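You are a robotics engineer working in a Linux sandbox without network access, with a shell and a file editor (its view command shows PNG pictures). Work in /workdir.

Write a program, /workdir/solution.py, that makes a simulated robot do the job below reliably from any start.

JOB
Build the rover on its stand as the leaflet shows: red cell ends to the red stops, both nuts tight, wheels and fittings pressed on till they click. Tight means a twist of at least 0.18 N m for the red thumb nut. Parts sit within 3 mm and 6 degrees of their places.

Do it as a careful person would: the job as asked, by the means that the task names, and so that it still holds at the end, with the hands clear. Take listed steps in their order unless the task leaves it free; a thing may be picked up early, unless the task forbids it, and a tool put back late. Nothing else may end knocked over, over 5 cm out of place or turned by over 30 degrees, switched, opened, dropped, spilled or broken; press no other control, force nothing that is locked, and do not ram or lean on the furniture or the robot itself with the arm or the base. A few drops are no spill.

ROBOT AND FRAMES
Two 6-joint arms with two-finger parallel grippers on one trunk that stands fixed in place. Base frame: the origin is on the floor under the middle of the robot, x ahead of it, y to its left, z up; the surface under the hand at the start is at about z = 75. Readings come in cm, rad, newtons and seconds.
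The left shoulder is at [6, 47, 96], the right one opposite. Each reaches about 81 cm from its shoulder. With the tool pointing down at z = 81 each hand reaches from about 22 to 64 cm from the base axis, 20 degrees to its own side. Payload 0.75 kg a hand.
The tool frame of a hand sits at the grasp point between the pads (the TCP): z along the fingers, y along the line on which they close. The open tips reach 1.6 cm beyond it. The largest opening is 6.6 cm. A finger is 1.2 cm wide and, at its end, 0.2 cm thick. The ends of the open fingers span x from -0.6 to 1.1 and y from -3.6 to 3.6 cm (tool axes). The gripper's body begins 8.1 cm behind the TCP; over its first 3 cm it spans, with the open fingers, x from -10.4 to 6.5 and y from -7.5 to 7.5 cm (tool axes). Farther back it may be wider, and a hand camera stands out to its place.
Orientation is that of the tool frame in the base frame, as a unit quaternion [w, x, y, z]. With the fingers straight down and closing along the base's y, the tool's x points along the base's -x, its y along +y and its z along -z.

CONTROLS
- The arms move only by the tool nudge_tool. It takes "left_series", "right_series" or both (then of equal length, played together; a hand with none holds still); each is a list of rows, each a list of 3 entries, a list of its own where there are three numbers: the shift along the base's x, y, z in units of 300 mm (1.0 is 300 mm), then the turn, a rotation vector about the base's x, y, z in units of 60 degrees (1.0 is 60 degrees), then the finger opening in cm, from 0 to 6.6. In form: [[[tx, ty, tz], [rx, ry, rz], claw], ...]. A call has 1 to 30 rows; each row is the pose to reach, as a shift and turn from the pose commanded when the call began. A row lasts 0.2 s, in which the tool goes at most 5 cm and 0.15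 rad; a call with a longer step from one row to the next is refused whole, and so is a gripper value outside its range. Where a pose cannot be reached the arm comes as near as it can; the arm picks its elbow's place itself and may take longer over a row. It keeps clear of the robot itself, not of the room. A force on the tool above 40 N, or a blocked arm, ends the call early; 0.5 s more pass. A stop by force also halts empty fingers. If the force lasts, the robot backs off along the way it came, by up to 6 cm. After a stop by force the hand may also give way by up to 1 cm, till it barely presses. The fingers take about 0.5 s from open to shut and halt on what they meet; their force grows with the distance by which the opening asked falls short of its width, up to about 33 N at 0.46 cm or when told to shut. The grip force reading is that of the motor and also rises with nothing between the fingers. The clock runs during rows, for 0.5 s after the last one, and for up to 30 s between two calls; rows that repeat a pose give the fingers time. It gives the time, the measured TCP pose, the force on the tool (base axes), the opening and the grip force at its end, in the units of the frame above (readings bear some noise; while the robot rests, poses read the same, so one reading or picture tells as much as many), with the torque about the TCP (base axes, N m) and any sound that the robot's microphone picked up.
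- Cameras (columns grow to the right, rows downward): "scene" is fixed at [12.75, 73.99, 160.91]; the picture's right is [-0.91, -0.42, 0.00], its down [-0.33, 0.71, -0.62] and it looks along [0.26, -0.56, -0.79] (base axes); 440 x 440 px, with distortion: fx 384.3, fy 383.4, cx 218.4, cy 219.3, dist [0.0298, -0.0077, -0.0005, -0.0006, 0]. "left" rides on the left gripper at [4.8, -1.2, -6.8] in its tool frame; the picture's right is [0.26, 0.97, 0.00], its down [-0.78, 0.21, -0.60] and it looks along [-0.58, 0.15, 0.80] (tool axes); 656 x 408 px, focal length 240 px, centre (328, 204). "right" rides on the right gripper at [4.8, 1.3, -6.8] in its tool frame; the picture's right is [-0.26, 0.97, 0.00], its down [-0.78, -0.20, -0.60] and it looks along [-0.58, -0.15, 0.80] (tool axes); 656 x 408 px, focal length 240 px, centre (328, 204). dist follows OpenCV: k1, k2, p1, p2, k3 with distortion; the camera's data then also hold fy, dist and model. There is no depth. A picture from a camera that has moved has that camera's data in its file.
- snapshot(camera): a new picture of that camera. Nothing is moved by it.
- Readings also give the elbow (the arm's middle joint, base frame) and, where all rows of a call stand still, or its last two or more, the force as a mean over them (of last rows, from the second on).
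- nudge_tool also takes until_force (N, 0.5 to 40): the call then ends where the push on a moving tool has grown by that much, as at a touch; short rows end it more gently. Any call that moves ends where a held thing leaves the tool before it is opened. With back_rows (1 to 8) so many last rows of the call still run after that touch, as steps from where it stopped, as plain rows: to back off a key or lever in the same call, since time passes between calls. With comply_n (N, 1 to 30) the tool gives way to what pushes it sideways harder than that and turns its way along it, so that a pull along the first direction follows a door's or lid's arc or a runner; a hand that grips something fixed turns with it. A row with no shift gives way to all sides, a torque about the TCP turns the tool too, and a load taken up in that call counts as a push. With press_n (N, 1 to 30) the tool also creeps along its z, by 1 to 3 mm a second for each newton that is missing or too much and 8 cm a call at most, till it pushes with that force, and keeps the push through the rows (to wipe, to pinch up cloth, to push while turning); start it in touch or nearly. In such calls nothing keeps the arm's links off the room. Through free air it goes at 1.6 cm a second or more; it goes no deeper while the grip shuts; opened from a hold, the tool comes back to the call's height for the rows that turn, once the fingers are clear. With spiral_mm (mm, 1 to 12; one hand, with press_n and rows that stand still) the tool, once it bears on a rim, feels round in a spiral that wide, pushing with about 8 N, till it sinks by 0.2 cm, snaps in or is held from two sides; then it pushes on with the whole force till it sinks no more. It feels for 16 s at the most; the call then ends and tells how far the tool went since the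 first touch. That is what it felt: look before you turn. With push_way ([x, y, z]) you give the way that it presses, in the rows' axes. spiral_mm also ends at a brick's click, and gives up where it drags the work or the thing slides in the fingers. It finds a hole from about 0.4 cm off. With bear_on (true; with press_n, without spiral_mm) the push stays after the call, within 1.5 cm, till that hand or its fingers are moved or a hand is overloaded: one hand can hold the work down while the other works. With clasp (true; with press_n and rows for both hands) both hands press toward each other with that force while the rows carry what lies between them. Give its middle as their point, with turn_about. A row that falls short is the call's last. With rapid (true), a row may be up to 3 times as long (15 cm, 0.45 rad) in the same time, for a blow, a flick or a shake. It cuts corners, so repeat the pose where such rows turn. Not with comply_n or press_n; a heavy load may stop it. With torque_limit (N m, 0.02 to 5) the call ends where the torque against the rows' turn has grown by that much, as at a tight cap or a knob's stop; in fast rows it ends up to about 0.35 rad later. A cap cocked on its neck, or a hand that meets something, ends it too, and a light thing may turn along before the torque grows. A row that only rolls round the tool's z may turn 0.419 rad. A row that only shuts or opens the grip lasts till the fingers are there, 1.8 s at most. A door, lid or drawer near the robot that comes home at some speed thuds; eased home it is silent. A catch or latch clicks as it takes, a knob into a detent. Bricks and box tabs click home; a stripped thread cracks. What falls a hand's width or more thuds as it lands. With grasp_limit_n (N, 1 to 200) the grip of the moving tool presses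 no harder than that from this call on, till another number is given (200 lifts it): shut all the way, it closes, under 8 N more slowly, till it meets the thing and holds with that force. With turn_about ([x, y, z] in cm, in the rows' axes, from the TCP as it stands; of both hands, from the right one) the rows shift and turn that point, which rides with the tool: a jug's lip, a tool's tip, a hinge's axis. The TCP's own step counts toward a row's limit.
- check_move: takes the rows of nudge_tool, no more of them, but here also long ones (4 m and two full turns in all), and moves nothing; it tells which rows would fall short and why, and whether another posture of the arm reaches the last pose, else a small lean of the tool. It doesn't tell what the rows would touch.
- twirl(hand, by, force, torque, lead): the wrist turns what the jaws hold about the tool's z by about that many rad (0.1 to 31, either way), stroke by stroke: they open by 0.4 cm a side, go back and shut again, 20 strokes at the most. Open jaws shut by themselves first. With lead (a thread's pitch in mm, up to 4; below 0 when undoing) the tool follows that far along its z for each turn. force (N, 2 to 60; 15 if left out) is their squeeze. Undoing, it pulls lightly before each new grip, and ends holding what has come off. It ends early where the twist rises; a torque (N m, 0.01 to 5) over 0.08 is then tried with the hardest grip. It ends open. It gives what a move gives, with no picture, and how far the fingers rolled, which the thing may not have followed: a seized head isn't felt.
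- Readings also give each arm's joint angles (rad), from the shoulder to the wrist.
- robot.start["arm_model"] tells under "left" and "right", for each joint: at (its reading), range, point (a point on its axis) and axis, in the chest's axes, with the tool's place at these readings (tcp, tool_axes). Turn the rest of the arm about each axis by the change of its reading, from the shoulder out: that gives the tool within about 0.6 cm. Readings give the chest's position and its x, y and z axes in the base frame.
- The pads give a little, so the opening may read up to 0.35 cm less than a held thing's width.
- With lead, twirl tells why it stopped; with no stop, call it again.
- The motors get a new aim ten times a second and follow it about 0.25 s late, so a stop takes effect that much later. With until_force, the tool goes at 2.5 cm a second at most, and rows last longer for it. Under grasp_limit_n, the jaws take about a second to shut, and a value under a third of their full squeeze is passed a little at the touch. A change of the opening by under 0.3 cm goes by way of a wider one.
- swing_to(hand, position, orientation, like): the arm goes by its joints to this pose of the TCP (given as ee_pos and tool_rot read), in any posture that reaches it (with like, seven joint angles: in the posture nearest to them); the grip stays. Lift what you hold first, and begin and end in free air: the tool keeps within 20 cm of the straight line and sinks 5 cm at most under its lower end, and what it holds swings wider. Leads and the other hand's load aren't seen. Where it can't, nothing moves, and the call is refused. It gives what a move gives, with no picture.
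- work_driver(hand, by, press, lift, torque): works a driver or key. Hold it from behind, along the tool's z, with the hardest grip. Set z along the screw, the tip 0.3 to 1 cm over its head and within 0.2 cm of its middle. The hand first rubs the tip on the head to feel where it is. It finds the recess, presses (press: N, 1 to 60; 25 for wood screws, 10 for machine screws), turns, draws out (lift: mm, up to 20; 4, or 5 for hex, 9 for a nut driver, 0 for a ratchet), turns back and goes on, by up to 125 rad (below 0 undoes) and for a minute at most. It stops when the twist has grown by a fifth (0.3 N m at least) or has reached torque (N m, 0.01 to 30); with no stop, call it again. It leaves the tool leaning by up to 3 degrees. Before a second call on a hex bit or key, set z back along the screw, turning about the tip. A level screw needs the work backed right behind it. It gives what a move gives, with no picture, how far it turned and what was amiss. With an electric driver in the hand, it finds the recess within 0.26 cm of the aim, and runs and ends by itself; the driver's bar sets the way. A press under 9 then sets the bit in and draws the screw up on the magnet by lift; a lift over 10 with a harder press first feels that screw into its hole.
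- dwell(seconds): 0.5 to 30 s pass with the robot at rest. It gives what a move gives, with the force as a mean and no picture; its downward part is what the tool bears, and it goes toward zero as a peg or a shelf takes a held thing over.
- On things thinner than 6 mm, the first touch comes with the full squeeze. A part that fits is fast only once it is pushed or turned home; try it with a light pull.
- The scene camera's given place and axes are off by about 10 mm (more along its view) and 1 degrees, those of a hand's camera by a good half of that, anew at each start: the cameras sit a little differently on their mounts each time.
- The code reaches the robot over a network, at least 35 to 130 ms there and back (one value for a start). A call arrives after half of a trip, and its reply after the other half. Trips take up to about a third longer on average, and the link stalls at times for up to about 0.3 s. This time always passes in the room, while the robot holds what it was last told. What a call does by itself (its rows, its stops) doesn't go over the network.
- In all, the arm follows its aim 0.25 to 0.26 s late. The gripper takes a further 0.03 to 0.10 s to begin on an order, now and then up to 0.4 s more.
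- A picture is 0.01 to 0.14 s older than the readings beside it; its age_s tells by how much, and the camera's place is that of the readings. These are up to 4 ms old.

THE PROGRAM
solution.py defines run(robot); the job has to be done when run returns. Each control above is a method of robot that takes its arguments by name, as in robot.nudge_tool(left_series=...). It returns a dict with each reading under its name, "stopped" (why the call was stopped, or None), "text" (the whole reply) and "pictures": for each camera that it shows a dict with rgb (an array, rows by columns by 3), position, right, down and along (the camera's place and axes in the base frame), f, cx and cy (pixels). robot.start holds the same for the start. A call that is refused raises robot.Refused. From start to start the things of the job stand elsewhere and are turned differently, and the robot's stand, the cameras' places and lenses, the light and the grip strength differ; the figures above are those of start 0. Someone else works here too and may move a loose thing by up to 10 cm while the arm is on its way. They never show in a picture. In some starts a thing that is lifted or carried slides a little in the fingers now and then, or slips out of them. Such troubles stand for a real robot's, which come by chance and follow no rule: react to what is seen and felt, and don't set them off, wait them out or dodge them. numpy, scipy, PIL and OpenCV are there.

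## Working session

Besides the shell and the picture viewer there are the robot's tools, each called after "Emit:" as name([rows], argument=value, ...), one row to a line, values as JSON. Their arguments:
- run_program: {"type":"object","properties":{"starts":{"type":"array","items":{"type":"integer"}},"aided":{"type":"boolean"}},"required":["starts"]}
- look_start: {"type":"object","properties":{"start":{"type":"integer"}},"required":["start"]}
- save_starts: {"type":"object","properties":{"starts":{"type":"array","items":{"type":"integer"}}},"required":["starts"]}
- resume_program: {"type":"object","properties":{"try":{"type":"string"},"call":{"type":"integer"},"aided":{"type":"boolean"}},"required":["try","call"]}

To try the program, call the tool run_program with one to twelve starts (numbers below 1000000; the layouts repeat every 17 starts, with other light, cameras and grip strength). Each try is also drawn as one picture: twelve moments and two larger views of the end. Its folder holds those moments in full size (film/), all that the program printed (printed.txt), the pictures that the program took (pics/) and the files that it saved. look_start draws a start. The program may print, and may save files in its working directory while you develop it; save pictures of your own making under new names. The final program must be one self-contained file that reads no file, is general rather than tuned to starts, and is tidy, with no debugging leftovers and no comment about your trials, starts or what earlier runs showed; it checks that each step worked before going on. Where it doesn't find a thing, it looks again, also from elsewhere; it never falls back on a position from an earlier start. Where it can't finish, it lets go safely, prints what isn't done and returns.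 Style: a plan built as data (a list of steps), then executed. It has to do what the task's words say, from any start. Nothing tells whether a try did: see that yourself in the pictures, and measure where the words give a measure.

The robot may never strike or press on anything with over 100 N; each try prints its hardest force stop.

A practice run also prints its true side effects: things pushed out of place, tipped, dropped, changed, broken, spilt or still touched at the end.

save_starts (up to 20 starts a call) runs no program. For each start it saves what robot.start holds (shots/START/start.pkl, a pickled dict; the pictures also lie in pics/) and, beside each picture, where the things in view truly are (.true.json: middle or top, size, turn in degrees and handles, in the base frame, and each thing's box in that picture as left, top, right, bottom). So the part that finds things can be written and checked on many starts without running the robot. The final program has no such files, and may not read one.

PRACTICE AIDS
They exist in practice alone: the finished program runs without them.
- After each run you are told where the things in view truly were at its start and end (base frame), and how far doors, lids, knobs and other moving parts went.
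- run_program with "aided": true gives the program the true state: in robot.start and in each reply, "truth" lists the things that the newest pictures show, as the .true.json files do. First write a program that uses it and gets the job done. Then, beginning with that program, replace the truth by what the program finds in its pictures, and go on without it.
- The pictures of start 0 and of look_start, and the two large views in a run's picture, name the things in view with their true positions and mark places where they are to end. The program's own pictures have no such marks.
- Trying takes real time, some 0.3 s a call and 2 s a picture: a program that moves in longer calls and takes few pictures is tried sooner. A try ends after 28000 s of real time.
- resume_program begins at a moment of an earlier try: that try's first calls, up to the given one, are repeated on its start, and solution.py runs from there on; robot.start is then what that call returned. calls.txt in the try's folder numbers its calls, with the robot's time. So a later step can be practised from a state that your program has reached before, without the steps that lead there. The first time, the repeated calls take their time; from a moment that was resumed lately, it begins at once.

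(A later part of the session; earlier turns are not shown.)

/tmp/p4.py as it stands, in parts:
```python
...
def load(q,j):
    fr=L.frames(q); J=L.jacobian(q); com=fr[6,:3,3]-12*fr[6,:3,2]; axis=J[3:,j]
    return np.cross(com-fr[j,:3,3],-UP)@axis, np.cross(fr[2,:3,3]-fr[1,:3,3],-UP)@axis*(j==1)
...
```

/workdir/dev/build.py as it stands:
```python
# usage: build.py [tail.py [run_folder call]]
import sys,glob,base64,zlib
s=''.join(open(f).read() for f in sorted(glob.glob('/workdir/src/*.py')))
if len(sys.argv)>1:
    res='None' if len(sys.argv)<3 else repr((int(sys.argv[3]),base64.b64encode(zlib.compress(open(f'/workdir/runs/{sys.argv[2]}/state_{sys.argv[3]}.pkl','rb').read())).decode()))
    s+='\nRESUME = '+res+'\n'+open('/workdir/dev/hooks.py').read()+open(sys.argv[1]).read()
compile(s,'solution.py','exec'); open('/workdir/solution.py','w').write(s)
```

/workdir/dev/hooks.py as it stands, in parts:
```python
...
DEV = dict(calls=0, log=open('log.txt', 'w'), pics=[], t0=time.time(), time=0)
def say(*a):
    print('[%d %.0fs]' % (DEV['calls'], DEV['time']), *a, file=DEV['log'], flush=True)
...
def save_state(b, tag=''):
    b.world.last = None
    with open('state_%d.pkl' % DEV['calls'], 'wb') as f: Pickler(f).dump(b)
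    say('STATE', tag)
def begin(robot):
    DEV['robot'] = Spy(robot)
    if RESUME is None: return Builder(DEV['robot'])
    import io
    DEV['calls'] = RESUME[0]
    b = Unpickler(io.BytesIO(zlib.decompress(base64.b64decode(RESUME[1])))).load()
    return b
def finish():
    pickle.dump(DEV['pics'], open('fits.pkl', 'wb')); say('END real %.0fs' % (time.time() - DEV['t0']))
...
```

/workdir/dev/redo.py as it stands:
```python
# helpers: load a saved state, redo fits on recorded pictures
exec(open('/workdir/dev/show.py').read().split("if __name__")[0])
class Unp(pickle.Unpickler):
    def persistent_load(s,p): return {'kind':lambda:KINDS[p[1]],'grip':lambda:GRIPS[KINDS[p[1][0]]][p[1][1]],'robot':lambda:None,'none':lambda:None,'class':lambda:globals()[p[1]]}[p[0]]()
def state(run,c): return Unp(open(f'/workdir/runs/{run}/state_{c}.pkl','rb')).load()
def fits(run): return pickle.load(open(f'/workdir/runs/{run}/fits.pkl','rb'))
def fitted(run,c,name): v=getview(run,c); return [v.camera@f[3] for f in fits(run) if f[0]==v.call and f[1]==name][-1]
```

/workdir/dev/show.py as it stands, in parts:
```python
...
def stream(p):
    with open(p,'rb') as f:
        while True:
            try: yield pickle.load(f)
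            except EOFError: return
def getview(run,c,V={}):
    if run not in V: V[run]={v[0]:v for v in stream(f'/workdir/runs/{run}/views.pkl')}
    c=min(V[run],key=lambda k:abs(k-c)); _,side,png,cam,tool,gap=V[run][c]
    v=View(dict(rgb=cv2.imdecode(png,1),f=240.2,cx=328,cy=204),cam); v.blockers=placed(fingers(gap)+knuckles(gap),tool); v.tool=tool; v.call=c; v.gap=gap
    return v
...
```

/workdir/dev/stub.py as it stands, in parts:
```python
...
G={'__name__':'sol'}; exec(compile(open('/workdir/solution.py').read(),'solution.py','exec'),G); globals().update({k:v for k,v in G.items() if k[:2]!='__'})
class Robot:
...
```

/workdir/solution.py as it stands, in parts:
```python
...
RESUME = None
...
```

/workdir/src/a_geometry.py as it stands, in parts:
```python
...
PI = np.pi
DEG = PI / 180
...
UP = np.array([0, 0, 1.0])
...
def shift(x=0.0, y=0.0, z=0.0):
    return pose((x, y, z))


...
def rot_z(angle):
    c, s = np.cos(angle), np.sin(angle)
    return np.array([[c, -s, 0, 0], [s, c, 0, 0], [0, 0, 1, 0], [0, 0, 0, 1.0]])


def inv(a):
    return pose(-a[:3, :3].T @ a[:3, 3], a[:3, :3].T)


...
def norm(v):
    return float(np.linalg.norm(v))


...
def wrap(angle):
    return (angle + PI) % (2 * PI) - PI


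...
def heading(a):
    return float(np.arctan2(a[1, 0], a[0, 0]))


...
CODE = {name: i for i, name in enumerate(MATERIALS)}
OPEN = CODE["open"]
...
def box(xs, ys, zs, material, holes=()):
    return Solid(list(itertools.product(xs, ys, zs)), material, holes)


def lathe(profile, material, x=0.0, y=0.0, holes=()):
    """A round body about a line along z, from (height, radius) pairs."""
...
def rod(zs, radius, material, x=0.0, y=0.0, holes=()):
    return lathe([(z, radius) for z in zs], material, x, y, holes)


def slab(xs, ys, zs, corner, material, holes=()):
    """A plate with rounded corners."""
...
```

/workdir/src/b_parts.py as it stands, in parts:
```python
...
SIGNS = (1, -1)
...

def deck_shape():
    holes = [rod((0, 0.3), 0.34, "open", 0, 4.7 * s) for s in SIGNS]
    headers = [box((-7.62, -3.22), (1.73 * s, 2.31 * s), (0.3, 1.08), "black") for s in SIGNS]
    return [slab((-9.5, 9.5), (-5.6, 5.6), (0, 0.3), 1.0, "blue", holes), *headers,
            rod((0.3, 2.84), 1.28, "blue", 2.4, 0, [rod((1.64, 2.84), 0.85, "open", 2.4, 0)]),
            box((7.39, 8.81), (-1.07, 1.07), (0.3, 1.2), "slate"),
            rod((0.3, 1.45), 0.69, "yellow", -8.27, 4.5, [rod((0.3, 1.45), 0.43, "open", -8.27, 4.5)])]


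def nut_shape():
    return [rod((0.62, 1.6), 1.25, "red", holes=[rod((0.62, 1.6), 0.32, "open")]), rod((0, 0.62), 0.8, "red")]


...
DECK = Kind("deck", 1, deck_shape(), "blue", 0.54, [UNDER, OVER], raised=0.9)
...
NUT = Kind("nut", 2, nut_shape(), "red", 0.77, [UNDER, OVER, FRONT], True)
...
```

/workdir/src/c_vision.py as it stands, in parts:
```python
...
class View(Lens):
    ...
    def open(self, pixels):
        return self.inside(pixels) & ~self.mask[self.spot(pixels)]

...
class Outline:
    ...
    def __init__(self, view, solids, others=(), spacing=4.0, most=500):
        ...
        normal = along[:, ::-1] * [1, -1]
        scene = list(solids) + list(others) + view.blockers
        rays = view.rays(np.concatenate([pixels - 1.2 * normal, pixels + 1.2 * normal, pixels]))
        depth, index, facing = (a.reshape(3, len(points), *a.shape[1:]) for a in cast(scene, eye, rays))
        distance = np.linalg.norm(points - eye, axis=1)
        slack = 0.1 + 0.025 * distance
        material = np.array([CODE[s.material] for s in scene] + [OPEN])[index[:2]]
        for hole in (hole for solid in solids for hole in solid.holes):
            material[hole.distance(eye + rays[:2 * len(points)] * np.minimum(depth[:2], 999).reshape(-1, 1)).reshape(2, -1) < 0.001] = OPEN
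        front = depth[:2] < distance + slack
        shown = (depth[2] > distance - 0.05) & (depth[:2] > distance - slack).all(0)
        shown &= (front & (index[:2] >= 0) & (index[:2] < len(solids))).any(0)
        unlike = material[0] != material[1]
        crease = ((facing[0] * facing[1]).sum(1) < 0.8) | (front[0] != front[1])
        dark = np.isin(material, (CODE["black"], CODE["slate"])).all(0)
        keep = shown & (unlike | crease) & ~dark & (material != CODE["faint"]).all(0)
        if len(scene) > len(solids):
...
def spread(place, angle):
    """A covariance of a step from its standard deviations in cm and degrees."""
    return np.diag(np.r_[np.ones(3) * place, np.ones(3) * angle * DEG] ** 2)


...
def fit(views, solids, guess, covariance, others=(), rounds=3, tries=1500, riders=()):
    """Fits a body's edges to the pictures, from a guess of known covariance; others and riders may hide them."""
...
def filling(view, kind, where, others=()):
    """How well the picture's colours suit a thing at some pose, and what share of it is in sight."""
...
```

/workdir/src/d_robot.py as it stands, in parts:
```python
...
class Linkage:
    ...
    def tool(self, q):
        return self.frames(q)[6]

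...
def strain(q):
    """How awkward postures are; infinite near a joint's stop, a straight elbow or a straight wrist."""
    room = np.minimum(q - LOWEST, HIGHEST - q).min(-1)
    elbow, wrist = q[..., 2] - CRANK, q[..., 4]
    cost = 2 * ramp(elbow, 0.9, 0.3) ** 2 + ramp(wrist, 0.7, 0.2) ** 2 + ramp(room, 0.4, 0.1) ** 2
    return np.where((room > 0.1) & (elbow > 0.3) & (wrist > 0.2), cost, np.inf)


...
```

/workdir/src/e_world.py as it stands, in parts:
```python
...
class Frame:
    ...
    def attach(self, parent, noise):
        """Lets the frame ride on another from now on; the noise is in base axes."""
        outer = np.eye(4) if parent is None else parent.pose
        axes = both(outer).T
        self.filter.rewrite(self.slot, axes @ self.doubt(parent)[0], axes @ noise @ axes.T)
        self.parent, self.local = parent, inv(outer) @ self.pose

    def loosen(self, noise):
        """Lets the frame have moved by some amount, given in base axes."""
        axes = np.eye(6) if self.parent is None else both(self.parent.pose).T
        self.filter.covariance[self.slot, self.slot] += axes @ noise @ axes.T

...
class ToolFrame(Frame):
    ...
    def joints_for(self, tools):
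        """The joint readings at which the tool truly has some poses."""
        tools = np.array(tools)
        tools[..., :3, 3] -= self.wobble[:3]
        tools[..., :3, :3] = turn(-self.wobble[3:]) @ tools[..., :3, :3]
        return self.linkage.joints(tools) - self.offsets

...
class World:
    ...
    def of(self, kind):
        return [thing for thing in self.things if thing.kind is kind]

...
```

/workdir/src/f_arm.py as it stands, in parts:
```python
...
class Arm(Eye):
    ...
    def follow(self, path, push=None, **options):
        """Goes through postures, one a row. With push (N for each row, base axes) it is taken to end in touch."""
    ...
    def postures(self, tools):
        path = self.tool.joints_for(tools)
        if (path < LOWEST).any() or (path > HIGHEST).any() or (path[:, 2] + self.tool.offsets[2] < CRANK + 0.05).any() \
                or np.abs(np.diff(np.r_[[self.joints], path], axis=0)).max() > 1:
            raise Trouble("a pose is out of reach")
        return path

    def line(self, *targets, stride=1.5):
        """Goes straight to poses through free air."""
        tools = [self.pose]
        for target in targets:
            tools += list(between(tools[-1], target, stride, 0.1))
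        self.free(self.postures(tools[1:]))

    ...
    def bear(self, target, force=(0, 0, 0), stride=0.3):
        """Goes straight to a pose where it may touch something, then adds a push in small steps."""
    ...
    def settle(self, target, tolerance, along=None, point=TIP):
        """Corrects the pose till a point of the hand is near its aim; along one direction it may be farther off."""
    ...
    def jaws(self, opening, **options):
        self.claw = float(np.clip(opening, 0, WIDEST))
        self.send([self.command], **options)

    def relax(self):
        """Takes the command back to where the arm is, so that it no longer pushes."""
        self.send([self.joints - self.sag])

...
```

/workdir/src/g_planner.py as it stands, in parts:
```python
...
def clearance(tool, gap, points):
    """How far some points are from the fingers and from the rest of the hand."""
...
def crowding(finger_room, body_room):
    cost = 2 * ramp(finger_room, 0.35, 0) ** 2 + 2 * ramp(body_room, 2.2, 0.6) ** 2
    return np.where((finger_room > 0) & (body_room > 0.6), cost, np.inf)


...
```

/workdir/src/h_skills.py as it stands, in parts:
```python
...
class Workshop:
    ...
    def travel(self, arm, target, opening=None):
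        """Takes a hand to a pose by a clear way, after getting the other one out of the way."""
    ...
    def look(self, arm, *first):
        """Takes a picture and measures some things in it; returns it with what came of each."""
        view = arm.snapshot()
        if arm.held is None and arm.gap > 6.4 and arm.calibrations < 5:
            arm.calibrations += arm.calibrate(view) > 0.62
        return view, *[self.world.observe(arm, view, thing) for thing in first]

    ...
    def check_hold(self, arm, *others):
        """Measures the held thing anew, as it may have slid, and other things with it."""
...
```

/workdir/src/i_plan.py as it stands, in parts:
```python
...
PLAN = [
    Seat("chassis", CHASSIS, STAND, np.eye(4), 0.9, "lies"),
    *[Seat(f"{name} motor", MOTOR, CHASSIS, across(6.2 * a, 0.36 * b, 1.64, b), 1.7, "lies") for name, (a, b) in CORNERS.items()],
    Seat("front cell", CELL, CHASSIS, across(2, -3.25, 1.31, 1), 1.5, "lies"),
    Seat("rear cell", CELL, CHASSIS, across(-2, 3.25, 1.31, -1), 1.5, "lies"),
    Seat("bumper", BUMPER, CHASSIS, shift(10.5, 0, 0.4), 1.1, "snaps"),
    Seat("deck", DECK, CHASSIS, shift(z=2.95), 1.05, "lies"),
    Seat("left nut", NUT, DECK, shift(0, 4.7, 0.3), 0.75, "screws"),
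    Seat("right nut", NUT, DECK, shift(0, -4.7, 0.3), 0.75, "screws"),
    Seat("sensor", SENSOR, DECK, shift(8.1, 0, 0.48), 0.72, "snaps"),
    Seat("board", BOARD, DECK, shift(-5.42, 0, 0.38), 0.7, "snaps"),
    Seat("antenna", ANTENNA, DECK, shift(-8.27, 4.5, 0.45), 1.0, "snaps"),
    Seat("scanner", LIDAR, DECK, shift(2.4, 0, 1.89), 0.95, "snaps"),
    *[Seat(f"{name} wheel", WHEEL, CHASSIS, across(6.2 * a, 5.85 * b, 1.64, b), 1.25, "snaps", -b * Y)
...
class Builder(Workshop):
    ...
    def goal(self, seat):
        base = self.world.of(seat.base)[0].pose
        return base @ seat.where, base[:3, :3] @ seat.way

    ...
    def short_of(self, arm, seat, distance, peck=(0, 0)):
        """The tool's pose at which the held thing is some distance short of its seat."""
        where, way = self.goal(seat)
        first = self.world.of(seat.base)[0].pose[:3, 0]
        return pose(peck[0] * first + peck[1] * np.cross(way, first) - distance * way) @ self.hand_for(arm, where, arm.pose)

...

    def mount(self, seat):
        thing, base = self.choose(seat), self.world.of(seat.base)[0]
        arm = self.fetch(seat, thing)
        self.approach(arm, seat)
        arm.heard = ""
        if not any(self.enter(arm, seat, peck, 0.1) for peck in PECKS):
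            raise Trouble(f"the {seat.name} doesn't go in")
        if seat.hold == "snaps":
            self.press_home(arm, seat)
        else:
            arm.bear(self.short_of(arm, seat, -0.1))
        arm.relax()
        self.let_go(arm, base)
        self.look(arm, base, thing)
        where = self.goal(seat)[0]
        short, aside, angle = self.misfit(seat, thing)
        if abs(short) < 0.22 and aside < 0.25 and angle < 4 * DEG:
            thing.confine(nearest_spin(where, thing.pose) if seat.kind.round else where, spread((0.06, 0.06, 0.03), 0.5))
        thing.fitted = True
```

```bash
cd /workdir; python - <<'EOF'
import re
p='src/b_parts.py'; s=open(p).read()
old=s[s.index("def deck_shape"):s.index("def nut_shape")]
new='''def deck_shape():
    holes = [rod((0, 0.3), 0.35, "open", 0, 4.7 * s) for s in SIGNS]
    headers = [box((-7.6, -3.22), (1.75 * s, 2.28 * s), (0.3, 1.14), "black") for s in SIGNS]
    return [slab((-9.5, 9.5), (-5.6, 5.6), (0.05, 0.3), 1.0, "blue", holes), *headers,
            rod((0.3, 2.81), 1.29, "blue", 2.4, 0, [rod((1.75, 2.81), 0.83, "open", 2.4, 0)]),
            box((7.65, 8.8), (-1.08, 1.08), (0.3, 1.19), "slate"),
            rod((0.3, 1.5), 0.66, "yellow", -8.22, 4.5, [rod((0.3, 1.5), 0.4, "open", -8.22, 4.5)])]


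'''
s=s.replace(old,new); open(p,'w').write(s)
p='src/i_plan.py'; s=open(p).read()
s=s.replace("shift(z=2.95), 1.05","shift(z=3.0), 1.0").replace("shift(8.1, 0, 0.48)","shift(8.22, 0, 0.47)").replace("shift(-5.42, 0, 0.38)","shift(-5.41, 0, 0.44)").replace("shift(-8.27, 4.5, 0.45)","shift(-8.22, 4.5, 0.5)").replace("shift(2.4, 0, 1.89)","shift(2.4, 0, 1.86)")
s=s.replace('''    def mount(self, seat):''','''    def arc(self, arm, seat, hold, opening):
        """The longest clockwise turn that a hand can give a nut which it holds in some way: first angle and sweep."""
        where, pitch = self.goal(seat)[0] @ shift(z=seat.depth / 2), 6 * DEG
        obstacles = self.obstacles(where[:3, 3], self.turning)
        obstacles = obstacles[np.linalg.norm(obstacles - where[:3, 3], axis=1) < 25]
        tools = np.array([where @ rot_z(-k * pitch) @ hold for k in range(60)])
        joints = arm.tool.joints_for(tools)
        good = np.isfinite(strain(joints)) & (np.abs(joints - np.roll(joints, 1, 0)).max(1) < 0.4)
        good &= [ok and np.isfinite(crowding(*clearance(tool, opening, obstacles))) for tool, ok in zip(tools, good)]
        runs = [np.argmin(np.r_[np.roll(good, -k), False]) for k in range(60)]
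        return -np.argmax(runs) * pitch, max(max(runs) - 1, 0) * pitch

    def mount(self, seat):''')
open(p,'w').write(s)
EOF
cat > dev/t4.py <<'EOF'
def run(robot):
    b = begin(robot)
    try:
        arm = b.arms['left']; seat = PLAN[9]; nut = b.turning = arm.held; deck = b.world.of(DECK)[0]
        T = lambda: DEV['reply'].get('left_torque')
        height = lambda: (inv(b.goal(seat)[0]) @ nut.pose)[:3, 3]
        first, sweep = b.arc(arm, seat, inv(nut.local), 3.4); say('arc', first / DEG, sweep / DEG)
        at = lambda left, angle, hold: b.goal(seat)[0] @ shift(z=left) @ rot_z(angle) @ hold
        b.travel(arm, at(1.7, first, inv(nut.local)))
        b.check_hold(arm, deck)
        arm.line(b.short_of(arm, seat, 1.1), stride=0.6); b.check_hold(arm, deck)
        arm.settle(b.short_of(arm, seat, 1.0), 0.05, b.goal(seat)[1], nut.local[:3, 3])
        for left in (0.8, 0.65, 0.5, 0.35, 0.2):
            arm.bear(b.short_of(arm, seat, left)); say('left', left, height(), T())
        b.check_hold(arm, deck); say('seen', height())
        left = height()[2]; hold = inv(nut.local)
        arm.jaws(0, grasp_limit_n=14)
        for stroke in range(STROKES):
            first, sweep = b.arc(arm, seat, hold, 3.4)
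            if stroke == 0:
                now = heading(inv(b.goal(seat)[0]) @ nut.pose); sweep -= wrap(first - now); first = now
            else:
                arm.line(*[at(left, a, hold) for a in np.linspace(last, last + (first - last) % (2 * PI), 8)[1:]]); arm.settle(at(left, first, hold), 0.1)
                arm.jaws(0)
            angles = np.linspace(0, sweep, int(sweep / 0.1) + 2)[1:]
            path = arm.postures([at(left - 0.1 * a / 2 / PI, first - a, hold) for a in angles])
            stopped = arm.follow(path, [-1.5 * UP] * len(path), torque_limit=0.15)
            last = heading(inv(b.goal(seat)[0]) @ arm.pose @ inv(hold))
            say('stroke', stroke, 'sweep %.0f turned %.0f' % (sweep / DEG, (first - last) % (2 * PI) / DEG), stopped, 'hand', (inv(b.goal(seat)[0]) @ arm.pose @ inv(hold))[:3, 3], T(), arm.force, arm.gap)
            arm.relax(); arm.jaws(3.4)
            if stroke == 0: nut.attach(deck, spread(0.1, 2)); arm.held = None; hold = arm.grip.tool
            nut.loosen(spread(0.08, 1)); b.look(arm, deck, nut); say('nut', height(), (inv(b.goal(seat)[0]) @ nut.pose)[:3, 2])
            left = height()[2]
            if stopped or np.abs(height()[:2]).max() > 0.3: break
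        save_state(b, 'screwed')
    except Exception:
        say(traceback.format_exc()[-900:])
    finish()
STROKES = 14
EOF
cat dev/sim.py | head -80; cat dev/stub.py | head -60
```

```text
# stand-in with drawn pictures and simple holding; usage: sim.py start [event=call ...]
import sys,os,pickle,numpy as np,time
N=int(sys.argv[1]); os.makedirs(f'/tmp/sim{N}',exist_ok=True); os.chdir(f'/tmp/sim{N}')
G={'__name__':'sol'}; exec(compile(open('/workdir/solution.py').read(),'solution.py','exec'),G); globals().update({k:v for k,v in G.items() if k[:2]!='__'})
COL=dict(orange=(205,90,35),red=(200,35,30),blue=(35,95,190),teal=(25,125,112),green=(25,105,50),yellow=(205,160,30),wood=(190,140,80),black=(15,15,17),slate=(50,50,58),white=(215,212,200),metal=(190,190,195),steel=(100,105,115),faint=(120,115,90),open=(0,0,0),paper=(215,205,185))
class Robot:
    class Refused(Exception): pass
    def __init__(s,n):
        s.start=pickle.load(open(f'/workdir/shots/{n}/start.pkl','rb')); s.r={k:v for k,v in s.start.items()}; s.r['text']=''; s.r['stopped']=None; s.pics=0; s.n=0
        s.T={k:Linkage(k).tool(np.delete(s.r[k+'_joint angles'],2)) for k in ('left','right')}; s.rng=np.random.default_rng(n)
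        s.off={k:s.rng.normal(size=6)*1.3*DEG for k in s.T}; s.held={k:None for k in s.T}; s.mount={}; s.nom={}
        for k in s.T:
            p=s.start['pictures'][k]; s.nom[k]=inv(s.T[k])@camera_of(p); s.mount[k]=moved(inv(s.T[k])@pose(p['position'],Rotation.from_matrix(np.array([p['right'],p['down'],p['along']]).T).as_matrix()),s.rng.normal(size=6)*[.2,.2,.3,.005,.005,.005])
        kinds={k.name:k for k in G.values() if isinstance(k,Kind)}; s.things=[]
        for k in kinds.values():
            for name,where,credit in sorted([t for t in pickle.load(open(f'/workdir/dev/sv/sv{n}.pkl','rb'))[0] if t[0]==k.name],key=lambda t:-t[2])[:k.count]: s.things.append([k,s.lay(k,where)])
        s.events={int(a.split('=')[1]):a.split('=')[0] for a in sys.argv[2:]}; s.due=None
    def lay(s,k,where,floor=None):
        rest=max(k.rests,key=lambda r:r[2,:3]@where[2,:3]); m=carry(where,k.middle)
        out=pose(m,turn_onto(where[:3,:3]@rest[2,:3],UP)@where[:3,:3]); out[2,3]=TABLE+(k.raised if floor is None else floor)+carry(rest,k.middle)[2]
        return out@pose(-k.middle)
    def true(s,side): L=Linkage(side); return L.tool(L.joints(s.T[side])+s.off[side])
    def nudge_tool(s,**kw):
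        s.n+=1; s.r['stopped']=None; s.due=s.events.get(s.n,s.due)
        for side in s.T:
            rows=kw.get(side+'_series')
            if not rows: continue
            assert len(rows)<=30; last=s.T[side]
            for p,w,c in rows:
                T=moved(s.T[side],np.r_[np.array(p)*30,np.array(w)*PI/3]); d=step_between(last,T); assert norm(d[:3])<=5 and (norm(d[3:])<=.15 or norm(d[:3])<1e-6 and norm(d[3:])<.419),d; last=T
            q=Linkage(side).joints(T)
            if norm(Linkage(side).tool(q)[:3,3]-T[:3,3])>.05: print('  out of reach',s.n)
            far=norm((T-s.T[side])[:3,3])>8
            s.T[side]=T; s.r[side+'_joint angles']=list(np.insert(q,2,0)); s.r[side+'_ee_pos']=list(T[:3,3]); tool=s.true(side); h=s.held[side]
            if h: h[0][1]=tool@h[1]
            if h and s.due=='drop' and far:
                k=h[0][0]; h[0][1]=s.lay(k,pose((36,30+s.rng.uniform(-3,3),75))@rot_z(s.rng.uniform(0,6))@k.rests[s.rng.integers(len(k.rests))],0); s.held[side]=h=None; s.due=None; s.r['stopped']='the thing left the fingers'; print('  dropped',k.name)
            if h and s.due=='slide' and far: h[1]=pose(TIP)@rot_y(.15)@shift(z=.2)@pose(-TIP)@h[1]; h[0][1]=tool@h[1]; s.due=None; print('  slid',h[0][0].name)
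            if not h and s.due=='move' and far:
                t=min(s.things,key=lambda t:norm(carry(t[1],t[0].middle)-T[:3,3])); t[1]=s.lay(t[0],pose((36,28,0))@rot_z(1)@pose(-t[1][:3,3]*[1,1,0])@t[1]); s.due=None; print('  moved',t[0].name)
            if h and c>h[2]+.1: s.held[side]=h=None
            if not h and c<s.r[side+'_finger_gap']-.1:
                for t in s.things:
                    P=carry(inv(tool)@t[1],t[0].points); P=P[(np.abs(P[:,0]-.28)<.6)&(P[:,2]<1.6)&(P[:,2]>.3)&(np.abs(P[:,1])<s.r[side+'_finger_gap']/2+.05)]
                    if len(P)>1 and np.ptp(P[:,1])>c and (not h or len(P)>h[3]): h=[t,inv(tool)@t[1],np.ptp(P[:,1]),len(P)]
                s.held[side]=h
            s.r[side+'_finger_gap']=h[2]-.05 if h else c
            s.r['time_s']+=len(rows)*.2+.6
        return dict(s.r)
    def snapshot(s,camera):
        s.pics+=1; tool=s.true(camera); L=Lens(tool@s.mount[camera],240.2,(328,204),(408,656)); eye=L.camera[:3,3]; gap=s.r[camera+'_finger_gap']
        rays=L.rays(np.stack(np.meshgrid(np.arange(656),np.arange(408)),-1)); depth=np.full((408,656),1e9); im=np.zeros((408,656,3),np.float32)+(135,138,128)
        for so in [x for k,w in s.things for x in placed(k.solids,w)]+placed(fingers(gap)+knuckles(gap),tool):
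            z=(so.corners-eye)@L.camera[:3,2]
            if z.max()<.5: continue
            px=L.project(so.corners); lo=np.clip(px.min(0),0,(656,408)).astype(int); hi=np.clip(px.max(0)+2,0,(656,408)).astype(int); sl=np.s_[lo[1]:hi[1],lo[0]:hi[0]]
            if (hi<=lo).any(): continue
            d,i,nrm=cast([so],eye,rays[sl].reshape(-1,3)); d=d.reshape(depth[sl].shape); m=d<depth[sl]; depth[sl][m]=d[m]
            im[sl][m]=np.outer(.72+.28*nrm[m.ravel()]@unit([-.4,.5,1]),COL[so.material])
        im=cv2.GaussianBlur(im,(0,0),.8)+s.rng.normal(size=im.shape)*1.5
        C=s.T[camera]@s.nom[camera]; return dict(text='taken',stopped=None,pictures={camera:dict(rgb=im.clip(0,255).astype(np.uint8),f=240.2,cx=328,cy=204,position=C[:3,3],right=C[:3,0],down=C[:3,1],along=C[:3,2])})
    def __getattr__(s,k): return lambda **kw: dict(s.r)
Arm.PLAY=Arm.PLAY_PER_CM=np.zeros(6); Arm.SAG=np.zeros(6); Arm.STIFFNESS=np.ones(6)*1e9
R=Robot(N); t=time.time(); G['run'](R); print(N,'sim %.0fs pics %d cpu %.0fs'%(R.r['time_s'],R.pics,time.time()-t))
# kinematic stand-in with perfect sight, for catching slips in the code and the planning
import runpy,sys,os,pickle,numpy as np,time
os.makedirs('/tmp/stub',exist_ok=True); os.chdir('/tmp/stub')
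G={'__name__':'sol'}; exec(compile(open('/workdir/solution.py').read(),'solution.py','exec'),G); globals().update({k:v for k,v in G.items() if k[:2]!='__'})
class Robot:
    class Refused(Exception): pass
    def __init__(s,n):
        s.start=pickle.load(open(f'/workdir/shots/{n}/start.pkl','rb')); s.r={k:v for k,v in s.start.items()}; s.r['text']=''; s.r['stopped']=None; s.n=0; s.rows=0; s.pics=0
        s.T={k:Linkage(k).tool(np.delete(s.r[k+'_joint angles'],2)) for k in ('left','right')}
    def nudge_tool(s,**kw):
        for side in s.T:
            rows=kw.get(side+'_series')
            if not rows: continue
            assert len(rows)<=30; last=s.T[side]
            for p,w,c in rows:
                T=moved(s.T[side],np.r_[np.array(p)*30,np.array(w)*PI/3]); d=step_between(last,T); assert norm(d[:3])<=5 and (norm(d[3:])<=.15 or norm(d[:3])<1e-6 and norm(d[3:])<.419),d; last=T
            s.T[side]=T; q=Linkage(side).joints(T); s.r[side+'_joint angles']=list(np.insert(q,2,0)); s.r[side+'_ee_pos']=list(T[:3,3])
            s.r[side+'_finger_gap']=c if c>0 else s.width
            s.r['time_s']+=len(rows)*.2+.6
        return dict(s.r)
    def snapshot(s,camera): s.pics+=1; return dict(s.r)
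    def __getattr__(s,k): return lambda **kw: dict(s.r)
Arm.PLAY=Arm.PLAY_PER_CM=np.zeros(6); Arm.SAG=np.zeros(6); Arm.STIFFNESS=np.ones(6)*1e9
class V: pass
_e=exposure; G['exposure']=lambda v,*a:(0,0,0) if isinstance(v,V) else _e(v,*a); Workshop.linked=lambda s:True
def snap(s): s.robot.snapshot(camera=s.side); return V()
Arm.snapshot=snap; Eye.calibrate=lambda s,v:1; World.observe=lambda *a,**k:True; World.check_ends=lambda *a:None; World.discover=lambda *a:None
_take=Workshop.take
def take(s,thing,arm,grip,tool): R.width=grip.width-.1; return _take(s,thing,arm,grip,tool)
Workshop.take=take
_survey=Workshop.survey
def survey(s):
    s.seek=lambda k:None; _survey(s); del s.seek
    for name,where,credit in LAYOUT:
        k=[k for k in KIT if k.name==name][0]; t=Thing(s.world.filter,k); t.local=where; t.credit=credit; s.world.things.append(t)
    for k in KIT:
        for t in sorted(s.world.of(k),key=lambda t:-t.credit)[k.count:]: s.world.things.remove(t)
Workshop.survey=survey
for n in map(int,sys.argv[1:]):
    LAYOUT=pickle.load(open(f'/workdir/dev/sv/sv{n}.pkl','rb'))[0]; R=Robot(n); t=time.time(); G['run'](R); print(n,'sim %.0fs pics %d cpu %.0fs'%(R.r['time_s'],R.pics,time.time()-t))
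```

```bash
cd /workdir; cat > dev/rstub.py <<'EOF'
# kinematic check of a resumed build: rstub.py run_folder
import sys
src=open('/workdir/dev/stub.py').read().split('_survey=Workshop')[0]; exec(src)
R=Robot(2); R.width=2.4
with open(f'/workdir/runs/{sys.argv[1]}/replies.pkl','rb') as f:
    while True:
        try: c,k,kw,out=pickle.load(f)
        except EOFError: break
        if k!='snapshot' and c<=RESUME[0]: R.r.update(out)
R.r['text']=''; R.r['heard']=None
_begin=G['begin']
def begin(robot):
    b=_begin(robot)
    for a in b.arms.values(): a.sag=a.sag*0; a.command=a.joints; R.T[a.side]=a.linkage.tool(a.joints)
    return b
G['begin']=begin; G['run'](R); print('sim %.0fs pics %d'%(R.r['time_s'],R.pics))
EOF
python dev/build.py dev/t4.py 021_start2 357 && python dev/rstub.py 021_start2; grep -v "settled\|bore" /tmp/stub/log.txt | cut -c1-170 | head -24; tail -3 /tmp/stub/log.txt
```

```text
sim 903s pics 17
[357 0s] arc -336.0 336.0
[362 483s] left 0.8 [-0.  -0.   0.8] [-0.07, -0.03, 0.02]
[363 484s] left 0.65 [-0.   -0.    0.65] [-0.07, -0.03, 0.02]
[364 485s] left 0.5 [-0.  -0.   0.5] [-0.07, -0.03, 0.02]
[365 486s] left 0.35 [-0.   -0.    0.35] [-0.07, -0.03, 0.02]
[366 487s] left 0.2 [-0.  -0.   0.2] [-0.07, -0.03, 0.02]
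[367 487s] seen [-0.  -0.   0.2]
[368 488s]   jaws left (0,) gap 2.4
[371 501s] stroke 0 sweep 336 turned 336 None hand [-0.   -0.    0.11] [-0.07, -0.03, 0.02] [-4.4  3.7  0.6] 2.4
[373 503s]   jaws left (3.4,) gap 3.4
[374 503s] nut [-0.   -0.    0.11] [-0. -0.  1.]
[378 518s]   jaws left (0,) gap 2.4
[381 532s] stroke 1 sweep 336 turned 336 None hand [ 0.   -0.    0.02] [-0.07, -0.03, 0.02] [-4.4  3.7  0.6] 2.4
[383 534s]   jaws left (3.4,) gap 3.4
[384 534s] nut [-0.   -0.    0.11] [-0. -0.  1.]
[388 549s]   jaws left (0,) gap 2.4
[391 563s] stroke 2 sweep 336 turned 336 None hand [ 0.   -0.    0.02] [-0.07, -0.03, 0.02] [-4.4  3.7  0.6] 2.4
[393 564s]   jaws left (3.4,) gap 3.4
[394 564s] nut [-0.   -0.    0.11] [-0. -0.  1.]
[398 580s]   jaws left (0,) gap 2.4
[401 594s] stroke 3 sweep 336 turned 336 None hand [ 0.   -0.    0.02] [-0.07, -0.03, 0.02] [-4.4  3.7  0.6] 2.4
[403 595s]   jaws left (3.4,) gap 3.4
[404 595s] nut [-0.   -0.    0.11] [-0. -0.  1.]
[408 611s]   jaws left (0,) gap 2.4
[504 903s] nut [-0.   -0.    0.11] [-0. -0.  1.]
[504 903s] STATE screwed
[504 903s] END real 2s
```

Emit:
resume_program(try="021_start2", call=357)

```text
start 2: the program ran to its end; ended at 751 s after 99 calls; force stops 0; side effects: none; picture: runs/022_start2/film.png
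truly, at the start (base frame, cm): build stand middle [47.5, 20.0, 76.8], turned -90.0 degrees; orange chassis middle [47.4, 56.3, 77.4], turned -90.0 degrees; blue deck middle [50.6, 37.6, 77.7], turned -158.0 degrees; gear motor middle [48.1, -0.7, 76.6], turned -172.0 degrees; gear motor middle [48.1, -9.9, 76.6], turned -172.0 degrees; gear motor middle [42.7, -0.7, 76.6], turned -172.0 degrees; gear motor middle [42.7, -9.9, 76.6], turned -172.0 degrees; teal cell middle [48.1, -18.9, 76.3], turned -160.0 degrees; teal cell middle [42.7, -18.9, 76.3], turned -160.0 degrees; rover wheel middle [55.1, 0.8, 78.4], turned -103.0 degrees; rover wheel middle [55.1, -5.9, 78.4], turned -103.0 degrees; rover wheel middle [55.1, -12.6, 78.4], turned -103.0 degrees; rover wheel middle [55.1, -19.3, 78.4], turned -103.0 degrees; red thumb nut middle [28.1, 31.3, 75.8], turned -119.0 degrees; red thumb nut middle [34.9, 13.8, 75.8], turned 72.0 degrees; white bumper middle [32.1, 53.9, 76.7], turned -105.0 degrees
truly, at the end (base frame, cm): orange chassis middle [46.5, 20.0, 79.8], turned -91.0 degrees; blue deck middle [47.5, 20.0, 82.2], turned -91.0 degrees; gear motor middle [41.2, 16.4, 79.5], turned 179.0 degrees; rover wheel middle [55.7, 0.5, 78.4], turned -179.0 degrees; rover wheel middle [55.6, -6.2, 78.4], turned 1.0 degrees; rover wheel middle [55.7, -12.8, 78.4], turned 2.0 degrees; rover wheel middle [55.9, -19.5, 78.4], turned -176.0 degrees; red thumb nut middle [47.4, 15.3, 81.9], turned 71.0 degrees; red thumb nut middle [34.9, 13.8, 75.8], turned 72.0 degrees; white bumper middle [36.7, 20.2, 79.6], turned -91.0 degrees; green rover board middle [35.0, 7.0, 76.1], turned -91.0 degrees; round laser scanner middle [41.9, -26.9, 76.9], turned -95.0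 degrees; blue sonar sensor middle [43.1, 9.7, 75.7], turned 47.0 degrees; black aerial middle [35.6, -21.4, 79.9], turned -90.0 degrees; rover parts tray middle [45.1, -9.9, 77.0], turned -89.0 degrees; yellow lead middle [32.6, -44.8, 75.7]
```

```bash
cd /workdir; grep -v "settled\|see .* True\|jaws" runs/022_start2/log.txt | cut -c1-200
```

```text
[357 0s] arc -336.0 336.0
[366 488s]   bore [-0.11  0.09 -0.08] [ 0.2  0.3 -0. ] F [0.6 0.3 1.2] gap 2.44
[366 488s] left 0.8 [-0.12  0.1   0.88] [0.05, 0.02, 0.01]
[367 488s]   bore [-0.14  0.1  -0.13] [ 0.3  0.4 -0. ] F [ 1.7 -0.9  0.7] gap 2.44
[367 488s] left 0.65 [-0.14  0.11  0.78] [0.03, 0.02, 0.01]
[368 490s]   bore [-0.04  0.04 -0.07] [0.1 0.1 0. ] F [ 0.5 -0.7  1.4] gap 2.44
[368 490s] left 0.5 [-0.05  0.04  0.57] [-0.05, 0.01, 0.02]
[369 491s]   bore [-0.04  0.05 -0.15] [0.1 0.1 0.1] F [-1.2  0.4  4.6] gap 2.46
[369 491s] left 0.35 [-0.05  0.05  0.5 ] [0.04, -0.12, 0.01]
[370 492s]   bore [-0.06  0.05 -0.28] [ 0.1  0.1 -0. ] F [-2.1  1.6  9.6] gap 2.46
[370 492s] left 0.2 [-0.07  0.05  0.48] [0.1, 0.13, 0.06]
[371 492s] seen [-0.01  0.04  0.5 ]
[375 509s] stroke 0 sweep 337 turned 337 None hand [0.08 0.03 0.31] [0.17, -0.01, 0.06] [ 3.1 -2.7 -0.6] 2.48
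[378 512s]   see nut False q0.51 sh1.00 n83 d [0. 0. 0.] [0. 0. 0.]
[378 512s] nut [-0.12 -0.02  0.21] [0.   0.01 1.  ]
[387 544s] stroke 1 sweep 336 turned 336 None hand [0.01 0.03 0.05] [0.05, 0.06, 0.04] [ 3.5 -3.3  1.5] 2.47
[390 546s]   see nut False q0.48 sh1.00 n88 d [0. 0. 0.] [0. 0. 0.]
[390 546s] nut [-0.13 -0.02  0.21] [0.   0.01 1.  ]
[400 580s] stroke 2 sweep 342 turned 342 None hand [0.   0.01 0.07] [0.1, -0.08, 0.08] [ 1.6 -2.5 -0.2] 2.52
[403 582s]   see nut False q0.48 sh1.00 n89 d [0. 0. 0.] [0. 0. 0.]
[403 582s] nut [-0.14 -0.02  0.21] [0.   0.01 1.  ]
[410 615s] stroke 3 sweep 342 turned 342 None hand [ 0.12 -0.    0.06] [0.04, 0.03, 0.04] [ 3.2 -3.3 -0.1] 2.51
[413 617s]   see nut False q0.43 sh1.00 n91 d [0. 0. 0.] [0. 0. 0.]
[413 617s] nut [-0.14 -0.02  0.21] [0.   0.01 1.  ]
[421 651s] stroke 4 sweep 342 turned 342 None hand [ 0.05 -0.06 -0.04] [0.17, -0.07, 0.07] [ 3.  -2.9 -0.6] 2.49
[424 652s]   see nut False q0.48 sh1.00 n87 d [0. 0. 0.] [0. 0. 0.]
[424 652s] nut [-0.15 -0.01  0.21] [0.   0.01 1.  ]
[431 686s] stroke 5 sweep 342 turned 342 None hand [ 0.1  -0.01  0.05] [0.15, -0.06, 0.06] [ 3.2 -3.4 -0.1] 2.5
[434 688s]   see nut False q0.45 sh1.00 n90 d [0. 0. 0.] [0. 0. 0.]
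[434 688s] nut [-0.15 -0.01  0.21] [0.   0.01 1.  ]
[443 723s] stroke 6 sweep 342 turned 342 None hand [-0.03  0.09 -0.03] [0.06, 0.01, 0.18] [ 5.3 -4.4 -1.7] 2.49
[446 724s]   see nut False q0.47 sh1.00 n89 d [0. 0. 0.] [0. 0. 0.]
[446 724s] nut [-0.16 -0.01  0.22] [0.   0.01 1.  ]
[453 749s]    ! nudge_tool stopped in row 20 (left hand): the torque grew by the amount asked; the commanded pose is now the measured one ['stopped in row 20 (left hand): the torque grew by the amount
[453 749s] stroke 7 sweep 336 turned 99 stopped in row 20 (left hand): the torque grew by the amount asked; the commanded pose is now the measured one hand [-0.46 -0.32  0.05] [0.04, 0.08, -0.13] [ 3.
[456 751s]   see nut False q0.43 sh1.00 n90 d [0. 0. 0.] [0. 0. 0.]
[456 751s] nut [-0.16 -0.01  0.22] [0.   0.01 1.  ]
[456 751s] STATE screwed
[456 751s] END real 1184s
```

```bash
cd /workdir; python dev/show.py 022_start2 371:nut. 378:nut. 456:nut. 371:nut 378:nut 456:nut; python - <<'EOF'
exec(open('/workdir/dev/redo.py').read())
for c,k,kw,o in stream('/workdir/runs/022_start2/replies.pkl'):
    if 438<c<456 and k!='snapshot': print(c,len(kw['left_series']),o['left_torque'],o['left_contact_force'],o['left_finger_gap'],o['left_grasp_force'],np.round(o['left_joint angles'],3),o['time_s'])
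EOF
```

```text
439 2 [-0.01, 0.02, -0.03] [-3.9, 2.2, 0.3] 3.4 0.0 [0.66 0.58 0.   1.51 0.01 0.82 2.96] 705.0
440 1 [-0.1, 0.03, -0.02] [-5.2, 3.1, 1.4] 2.5 12.4 [0.66 0.58 0.   1.5  0.01 0.83 2.95] 706.2
441 28 [-0.02, 0.13, 0.18] [-2.6, 1.2, 5.5] 2.52 12.9 [ 0.66  0.91  0.    0.9  -0.01  1.53  0.2 ] 713.7
442 28 [0.08, 0.03, 0.14] [3.3, -3.6, 0.1] 2.52 12.5 [ 0.72  0.61  0.    1.47 -0.2   0.87 -2.43] 720.7
443 5 [0.06, 0.01, 0.18] [5.3, -4.4, -1.7] 2.49 12.0 [ 0.69  0.58  0.    1.51 -0.09  0.81 -2.92] 722.7
444 1 [0.1, -0.02, 0.08] [1.1, -0.1, -2.8] 2.49 12.4 [ 0.69  0.58  0.    1.51 -0.09  0.81 -2.93] 723.5
445 1 [0.02, 0.03, 0.05] [0.1, -1.1, -0.7] 3.39 0.0 [ 0.69  0.58  0.    1.51 -0.09  0.8  -2.93] 724.5
447 29 [-0.01, -0.04, -0.04] [-5.4, 4.3, 0.5] 3.39 0.0 [ 0.7   0.9   0.    0.91 -0.11  1.52 -0.21] 731.3
448 29 [0.0, 0.04, -0.02] [3.7, -2.6, -1.2] 3.39 0.0 [0.62 0.61 0.   1.44 0.13 0.92 2.35] 737.7
449 6 [0.0, 0.01, -0.07] [4.3, -2.5, -1.4] 3.39 0.1 [0.66 0.58 0.   1.5  0.01 0.83 2.92] 739.5
450 2 [-0.01, -0.06, -0.03] [1.4, -1.1, 0.1] 3.39 0.0 [0.66 0.58 0.   1.51 0.   0.82 2.95] 740.5
451 2 [0.04, 0.01, 0.03] [-1.5, -0.1, -1.4] 3.39 0.0 [0.66 0.58 0.   1.51 0.01 0.82 2.95] 741.5
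452 1 [0.1, 0.03, 0.01] [-0.4, 0.6, 0.4] 2.5 12.3 [0.66 0.58 0.   1.5  0.   0.82 2.95] 742.7
453 28 [0.04, 0.08, -0.13] [3.0, -1.4, 3.4] 2.49 12.0 [0.59 0.79 0.   1.11 0.14 1.3  1.13] 749.1
454 1 [0.03, 0.06, -0.12] [3.8, -1.3, 2.4] 2.51 12.3 [0.59 0.79 0.   1.11 0.14 1.3  1.13] 750.0
455 1 [0.04, 0.02, -0.02] [3.8, -3.2, -1.0] 3.38 0.1 [0.59 0.79 0.   1.13 0.14 1.29 1.13] 751.0
```

View /workdir/v.png

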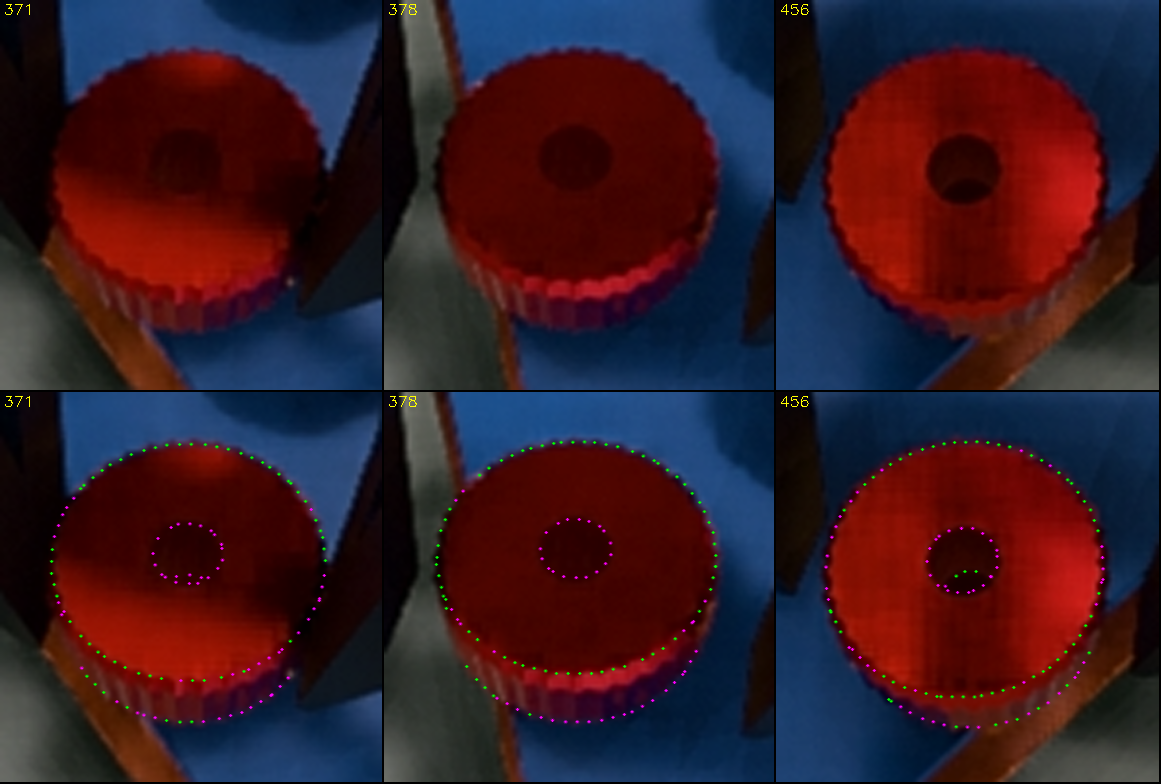

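```bash
cd /workdir; python - <<'EOF'
p='src/c_vision.py'; s=open(p).read()
s=s.replace(".reshape(2, -1) < 0.001] = OPEN",".reshape(2, -1) < 0.001] = CODE[hole.material]"); open(p,'w').write(s)
p='src/b_parts.py'; s=open(p).read()
s=s.replace('[rod((1.75, 2.81), 0.83, "open", 2.4, 0)]','[rod((1.75, 2.81), 0.83, "blue", 2.4, 0)]')
s=s.replace('''    return [rod((0.62, 1.6), 1.25, "red", holes=[rod((0.62, 1.6), 0.32, "open")]), rod((0, 0.62), 0.8, "red")]''','''    knob = [(0.6, 1.2), (0.7, 1.28), (1.5, 1.28), (1.6, 1.19)]
    return [lathe(knob, "red", holes=[rod((0.6, 1.6), 0.32, "red")]), rod((0, 0.6), 0.8, "red")]''')
open(p,'w').write(s)
EOF
cat > dev/m5.py <<'EOF'
exec(open('/workdir/dev/m3.py').read().split("if __name__")[0])
for run in ('021_start2','022_start2'):
    out=[]
    for f in fits(run):
        if f[1]=='nut':
            v=getview(run,f[0]); r=fit([v],NUT.solids,v.camera@f[3],spread(.1,2)); out.append('%d:%.2f*%.2f'%(f[0],r.score,filling(v,NUT,r.pose)[0]))
    print(' '.join(out))
EOF
python dev/m5.py
cat > dev/t4.py <<'EOF'
def run(robot):
    b = begin(robot)
    try:
        arm = b.arms['left']; seat = PLAN[9]; nut = b.turning; deck = b.world.of(DECK)[0]
        T = lambda: DEV['reply'].get('left_torque')
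        at = lambda left, angle, hold: b.goal(seat)[0] @ shift(z=left) @ rot_z(angle) @ hold
        hold = arm.grip.tool
        now = lambda: heading(inv(b.goal(seat)[0]) @ arm.pose @ inv(hold))
        first = now(); arm.line(at(0, first, hold)); arm.settle(at(0, first, hold), 0.1); say(T())
        arm.jaws(0, grasp_limit_n=200); say(T(), DEV['reply']['left_grasp_force'])
        for a in list(range(1, 9)) + [10, 12, 15, 20, 30, 45]:
            path = arm.postures([at(0, first - a * DEG, hold)])
            stopped = arm.follow(path, [-1.5 * UP])
            say('asked', a, 'turned %.1f' % (wrap(first - now()) / DEG), stopped, T(), arm.force, arm.gap, DEV['reply']['left_grasp_force'])
        arm.relax(); arm.jaws(3.4); b.look(arm, deck, nut)
        save_state(b, 'screwed')
    except Exception:
        say(traceback.format_exc()[-900:])
    finish()
EOF
python dev/build.py dev/t4.py 022_start2 456 && python dev/rstub.py 022_start2; tail -4 /tmp/stub/log.txt
```

```text
11:0.85*0.99 11:0.84*1.00 14:0.82*0.98 14:0.75*1.00 16:0.76*0.99 18:0.70*0.98 20:0.84*0.98 345:0.76*0.99 347:0.73*0.99 355:0.58*0.88 357:0.63*0.88
359:0.47*0.85 361:0.51*0.84 371:0.49*0.84 378:0.57*0.78 390:0.52*0.81 403:0.50*0.81 413:0.59*0.81 424:0.54*0.79 434:0.58*0.79 446:0.56*0.81 456:0.61*0.96
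sim 769s pics 1
[472 767s] asked 45 turned 45.1 None [0.04, 0.02, -0.02] [ 3.8 -3.2 -1. ] 2.4 0.1
[474 769s]   jaws left (3.4,) gap 3.4
[475 769s] STATE screwed
[475 769s] END real 0s
```

```bash
cd /workdir; head -2 runs/022_start2/calls.txt | cut -c1-100; tail -2 runs/022_start2/calls.txt | cut -c1-100
```

```text
1 3.6 s nudge_tool
2 6.6 s nudge_tool
455 751.0 s nudge_tool
456 751.1 s snapshot
```

Emit:
resume_program(try="022_start2", call=456)

```text
start 2: the program ran to its end; ended at 771 s after 20 calls; force stops 0; side effects: none; picture: runs/023_start2/film.png
truly, at the start (base frame, cm): build stand middle [47.5, 20.0, 76.8], turned -90.0 degrees; orange chassis middle [47.4, 56.3, 77.4], turned -90.0 degrees; blue deck middle [50.6, 37.6, 77.7], turned -158.0 degrees; gear motor middle [48.1, -0.7, 76.6], turned -172.0 degrees; gear motor middle [48.1, -9.9, 76.6], turned -172.0 degrees; gear motor middle [42.7, -0.7, 76.6], turned -172.0 degrees; gear motor middle [42.7, -9.9, 76.6], turned -172.0 degrees; teal cell middle [48.1, -18.9, 76.3], turned -160.0 degrees; teal cell middle [42.7, -18.9, 76.3], turned -160.0 degrees; rover wheel middle [55.1, 0.8, 78.4], turned -103.0 degrees; rover wheel middle [55.1, -5.9, 78.4], turned -103.0 degrees; rover wheel middle [55.1, -12.6, 78.4], turned -103.0 degrees; rover wheel middle [55.1, -19.3, 78.4], turned -103.0 degrees; red thumb nut middle [28.1, 31.3, 75.8], turned -119.0 degrees; red thumb nut middle [34.9, 13.8, 75.8], turned 72.0 degrees; white bumper middle [32.1, 53.9, 76.7], turned -105.0 degrees
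truly, at the end (base frame, cm): orange chassis middle [46.5, 20.0, 79.8], turned -91.0 degrees; blue deck middle [47.5, 20.0, 82.2], turned -91.0 degrees; gear motor middle [41.2, 16.5, 79.4], turned 178.0 degrees; gear motor middle [53.6, 16.1, 79.5], turned 179.0 degrees; rover wheel middle [55.7, 0.5, 78.4], turned -179.0 degrees; rover wheel middle [55.6, -6.2, 78.4], turned 1.0 degrees; rover wheel middle [55.7, -12.8, 78.4], turned 2.0 degrees; rover wheel middle [55.9, -19.5, 78.4], turned -176.0 degrees; red thumb nut middle [47.4, 15.3, 81.9], turned 59.0 degrees; red thumb nut middle [34.9, 13.8, 75.8], turned 72.0 degrees; white bumper middle [36.7, 20.3, 79.6], turned -91.0 degrees; green rover board middle [35.0, 7.0, 76.1], turned -91.0 degrees; round laser scanner middle [41.9, -26.9, 76.9], turned -95.0 degrees; blue sonar sensor middle [43.1, 9.7, 75.7], turned 47.0 degrees; black aerial middle [35.6, -21.4, 79.9], turned -90.0 degrees; rover parts tray middle [45.1, -9.9, 77.0], turned -89.0 degrees
```

```bash
cd /workdir; cut -c1-200 runs/023_start2/log.txt
```

```text
[458 753s]   settled [ 0.   -0.06 -0.03] [-0.3 -0.2  0.2] F [-2.7  2.1  0.5]
[458 753s] [0.02, 0.08, 0.03]
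[459 754s]   jaws left (0,) gap 2.45
[459 754s] [-0.02, 0.05, 0.04] 32.3
[460 755s] asked 1 turned 0.4 None [0.2, 0.12, 0.09] [ 4.6 -3.4  2. ] 2.45 33.1
[461 756s] asked 2 turned 1.2 None [0.14, -0.01, 0.23] [-3.   2.2  1.7] 2.45 32.8
[462 757s] asked 3 turned 2.2 None [0.03, 0.03, 0.23] [-4.2  2.   1.4] 2.45 32.6
[463 758s] asked 4 turned 3.4 None [0.06, 0.06, 0.25] [-3.3  2.1  3.3] 2.45 32.9
[464 759s] asked 5 turned 4.3 None [-0.04, 0.05, 0.27] [-3.1  2.1  2.3] 2.45 33.2
[465 760s] asked 6 turned 5.2 None [0.05, 0.05, 0.29] [-3.8  2.2  3.4] 2.45 33.6
[466 761s] asked 7 turned 6.1 None [0.02, 0.03, 0.26] [-4.7  1.8  2.2] 2.45 33.1
[467 762s] asked 8 turned 7.1 None [0.04, -0.01, 0.3] [-2.9  2.3  1.2] 2.45 33.4
[468 763s] asked 10 turned 9.4 None [-0.22, -0.15, 0.29] [-4.6  3.   1.5] 2.44 33.3
[469 764s] asked 12 turned 10.9 None [-0.08, -0.08, 0.26] [-3.6  2.8  1.6] 2.44 32.8
[470 765s] asked 15 turned 14.2 None [0.0, 0.0, 0.3] [-3.1  2.1  2.9] 2.44 33.2
[471 766s] asked 20 turned 19.3 None [-0.22, -0.12, 0.17] [-4.3  3.9  1.4] 2.44 32.9
[472 767s] asked 30 turned 29.0 None [0.05, 0.02, 0.35] [-2.5  1.6  2.8] 2.44 32.9
[473 769s] asked 45 turned 44.3 None [-0.16, -0.03, 0.24] [-5.6  3.5  1.5] 2.47 33.3
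[475 770s]   jaws left (3.4,) gap 3.4
[476 770s]   see deck True q0.70 sh0.55 n528 d [ 0.01 -0.02  0.06] [-0.4 -0.1  0.3]
[476 770s]   see nut False q0.57 sh1.00 n140 d [0. 0. 0.] [0. 0. 0.]
[476 770s] STATE screwed
[476 770s] END real 554s
```

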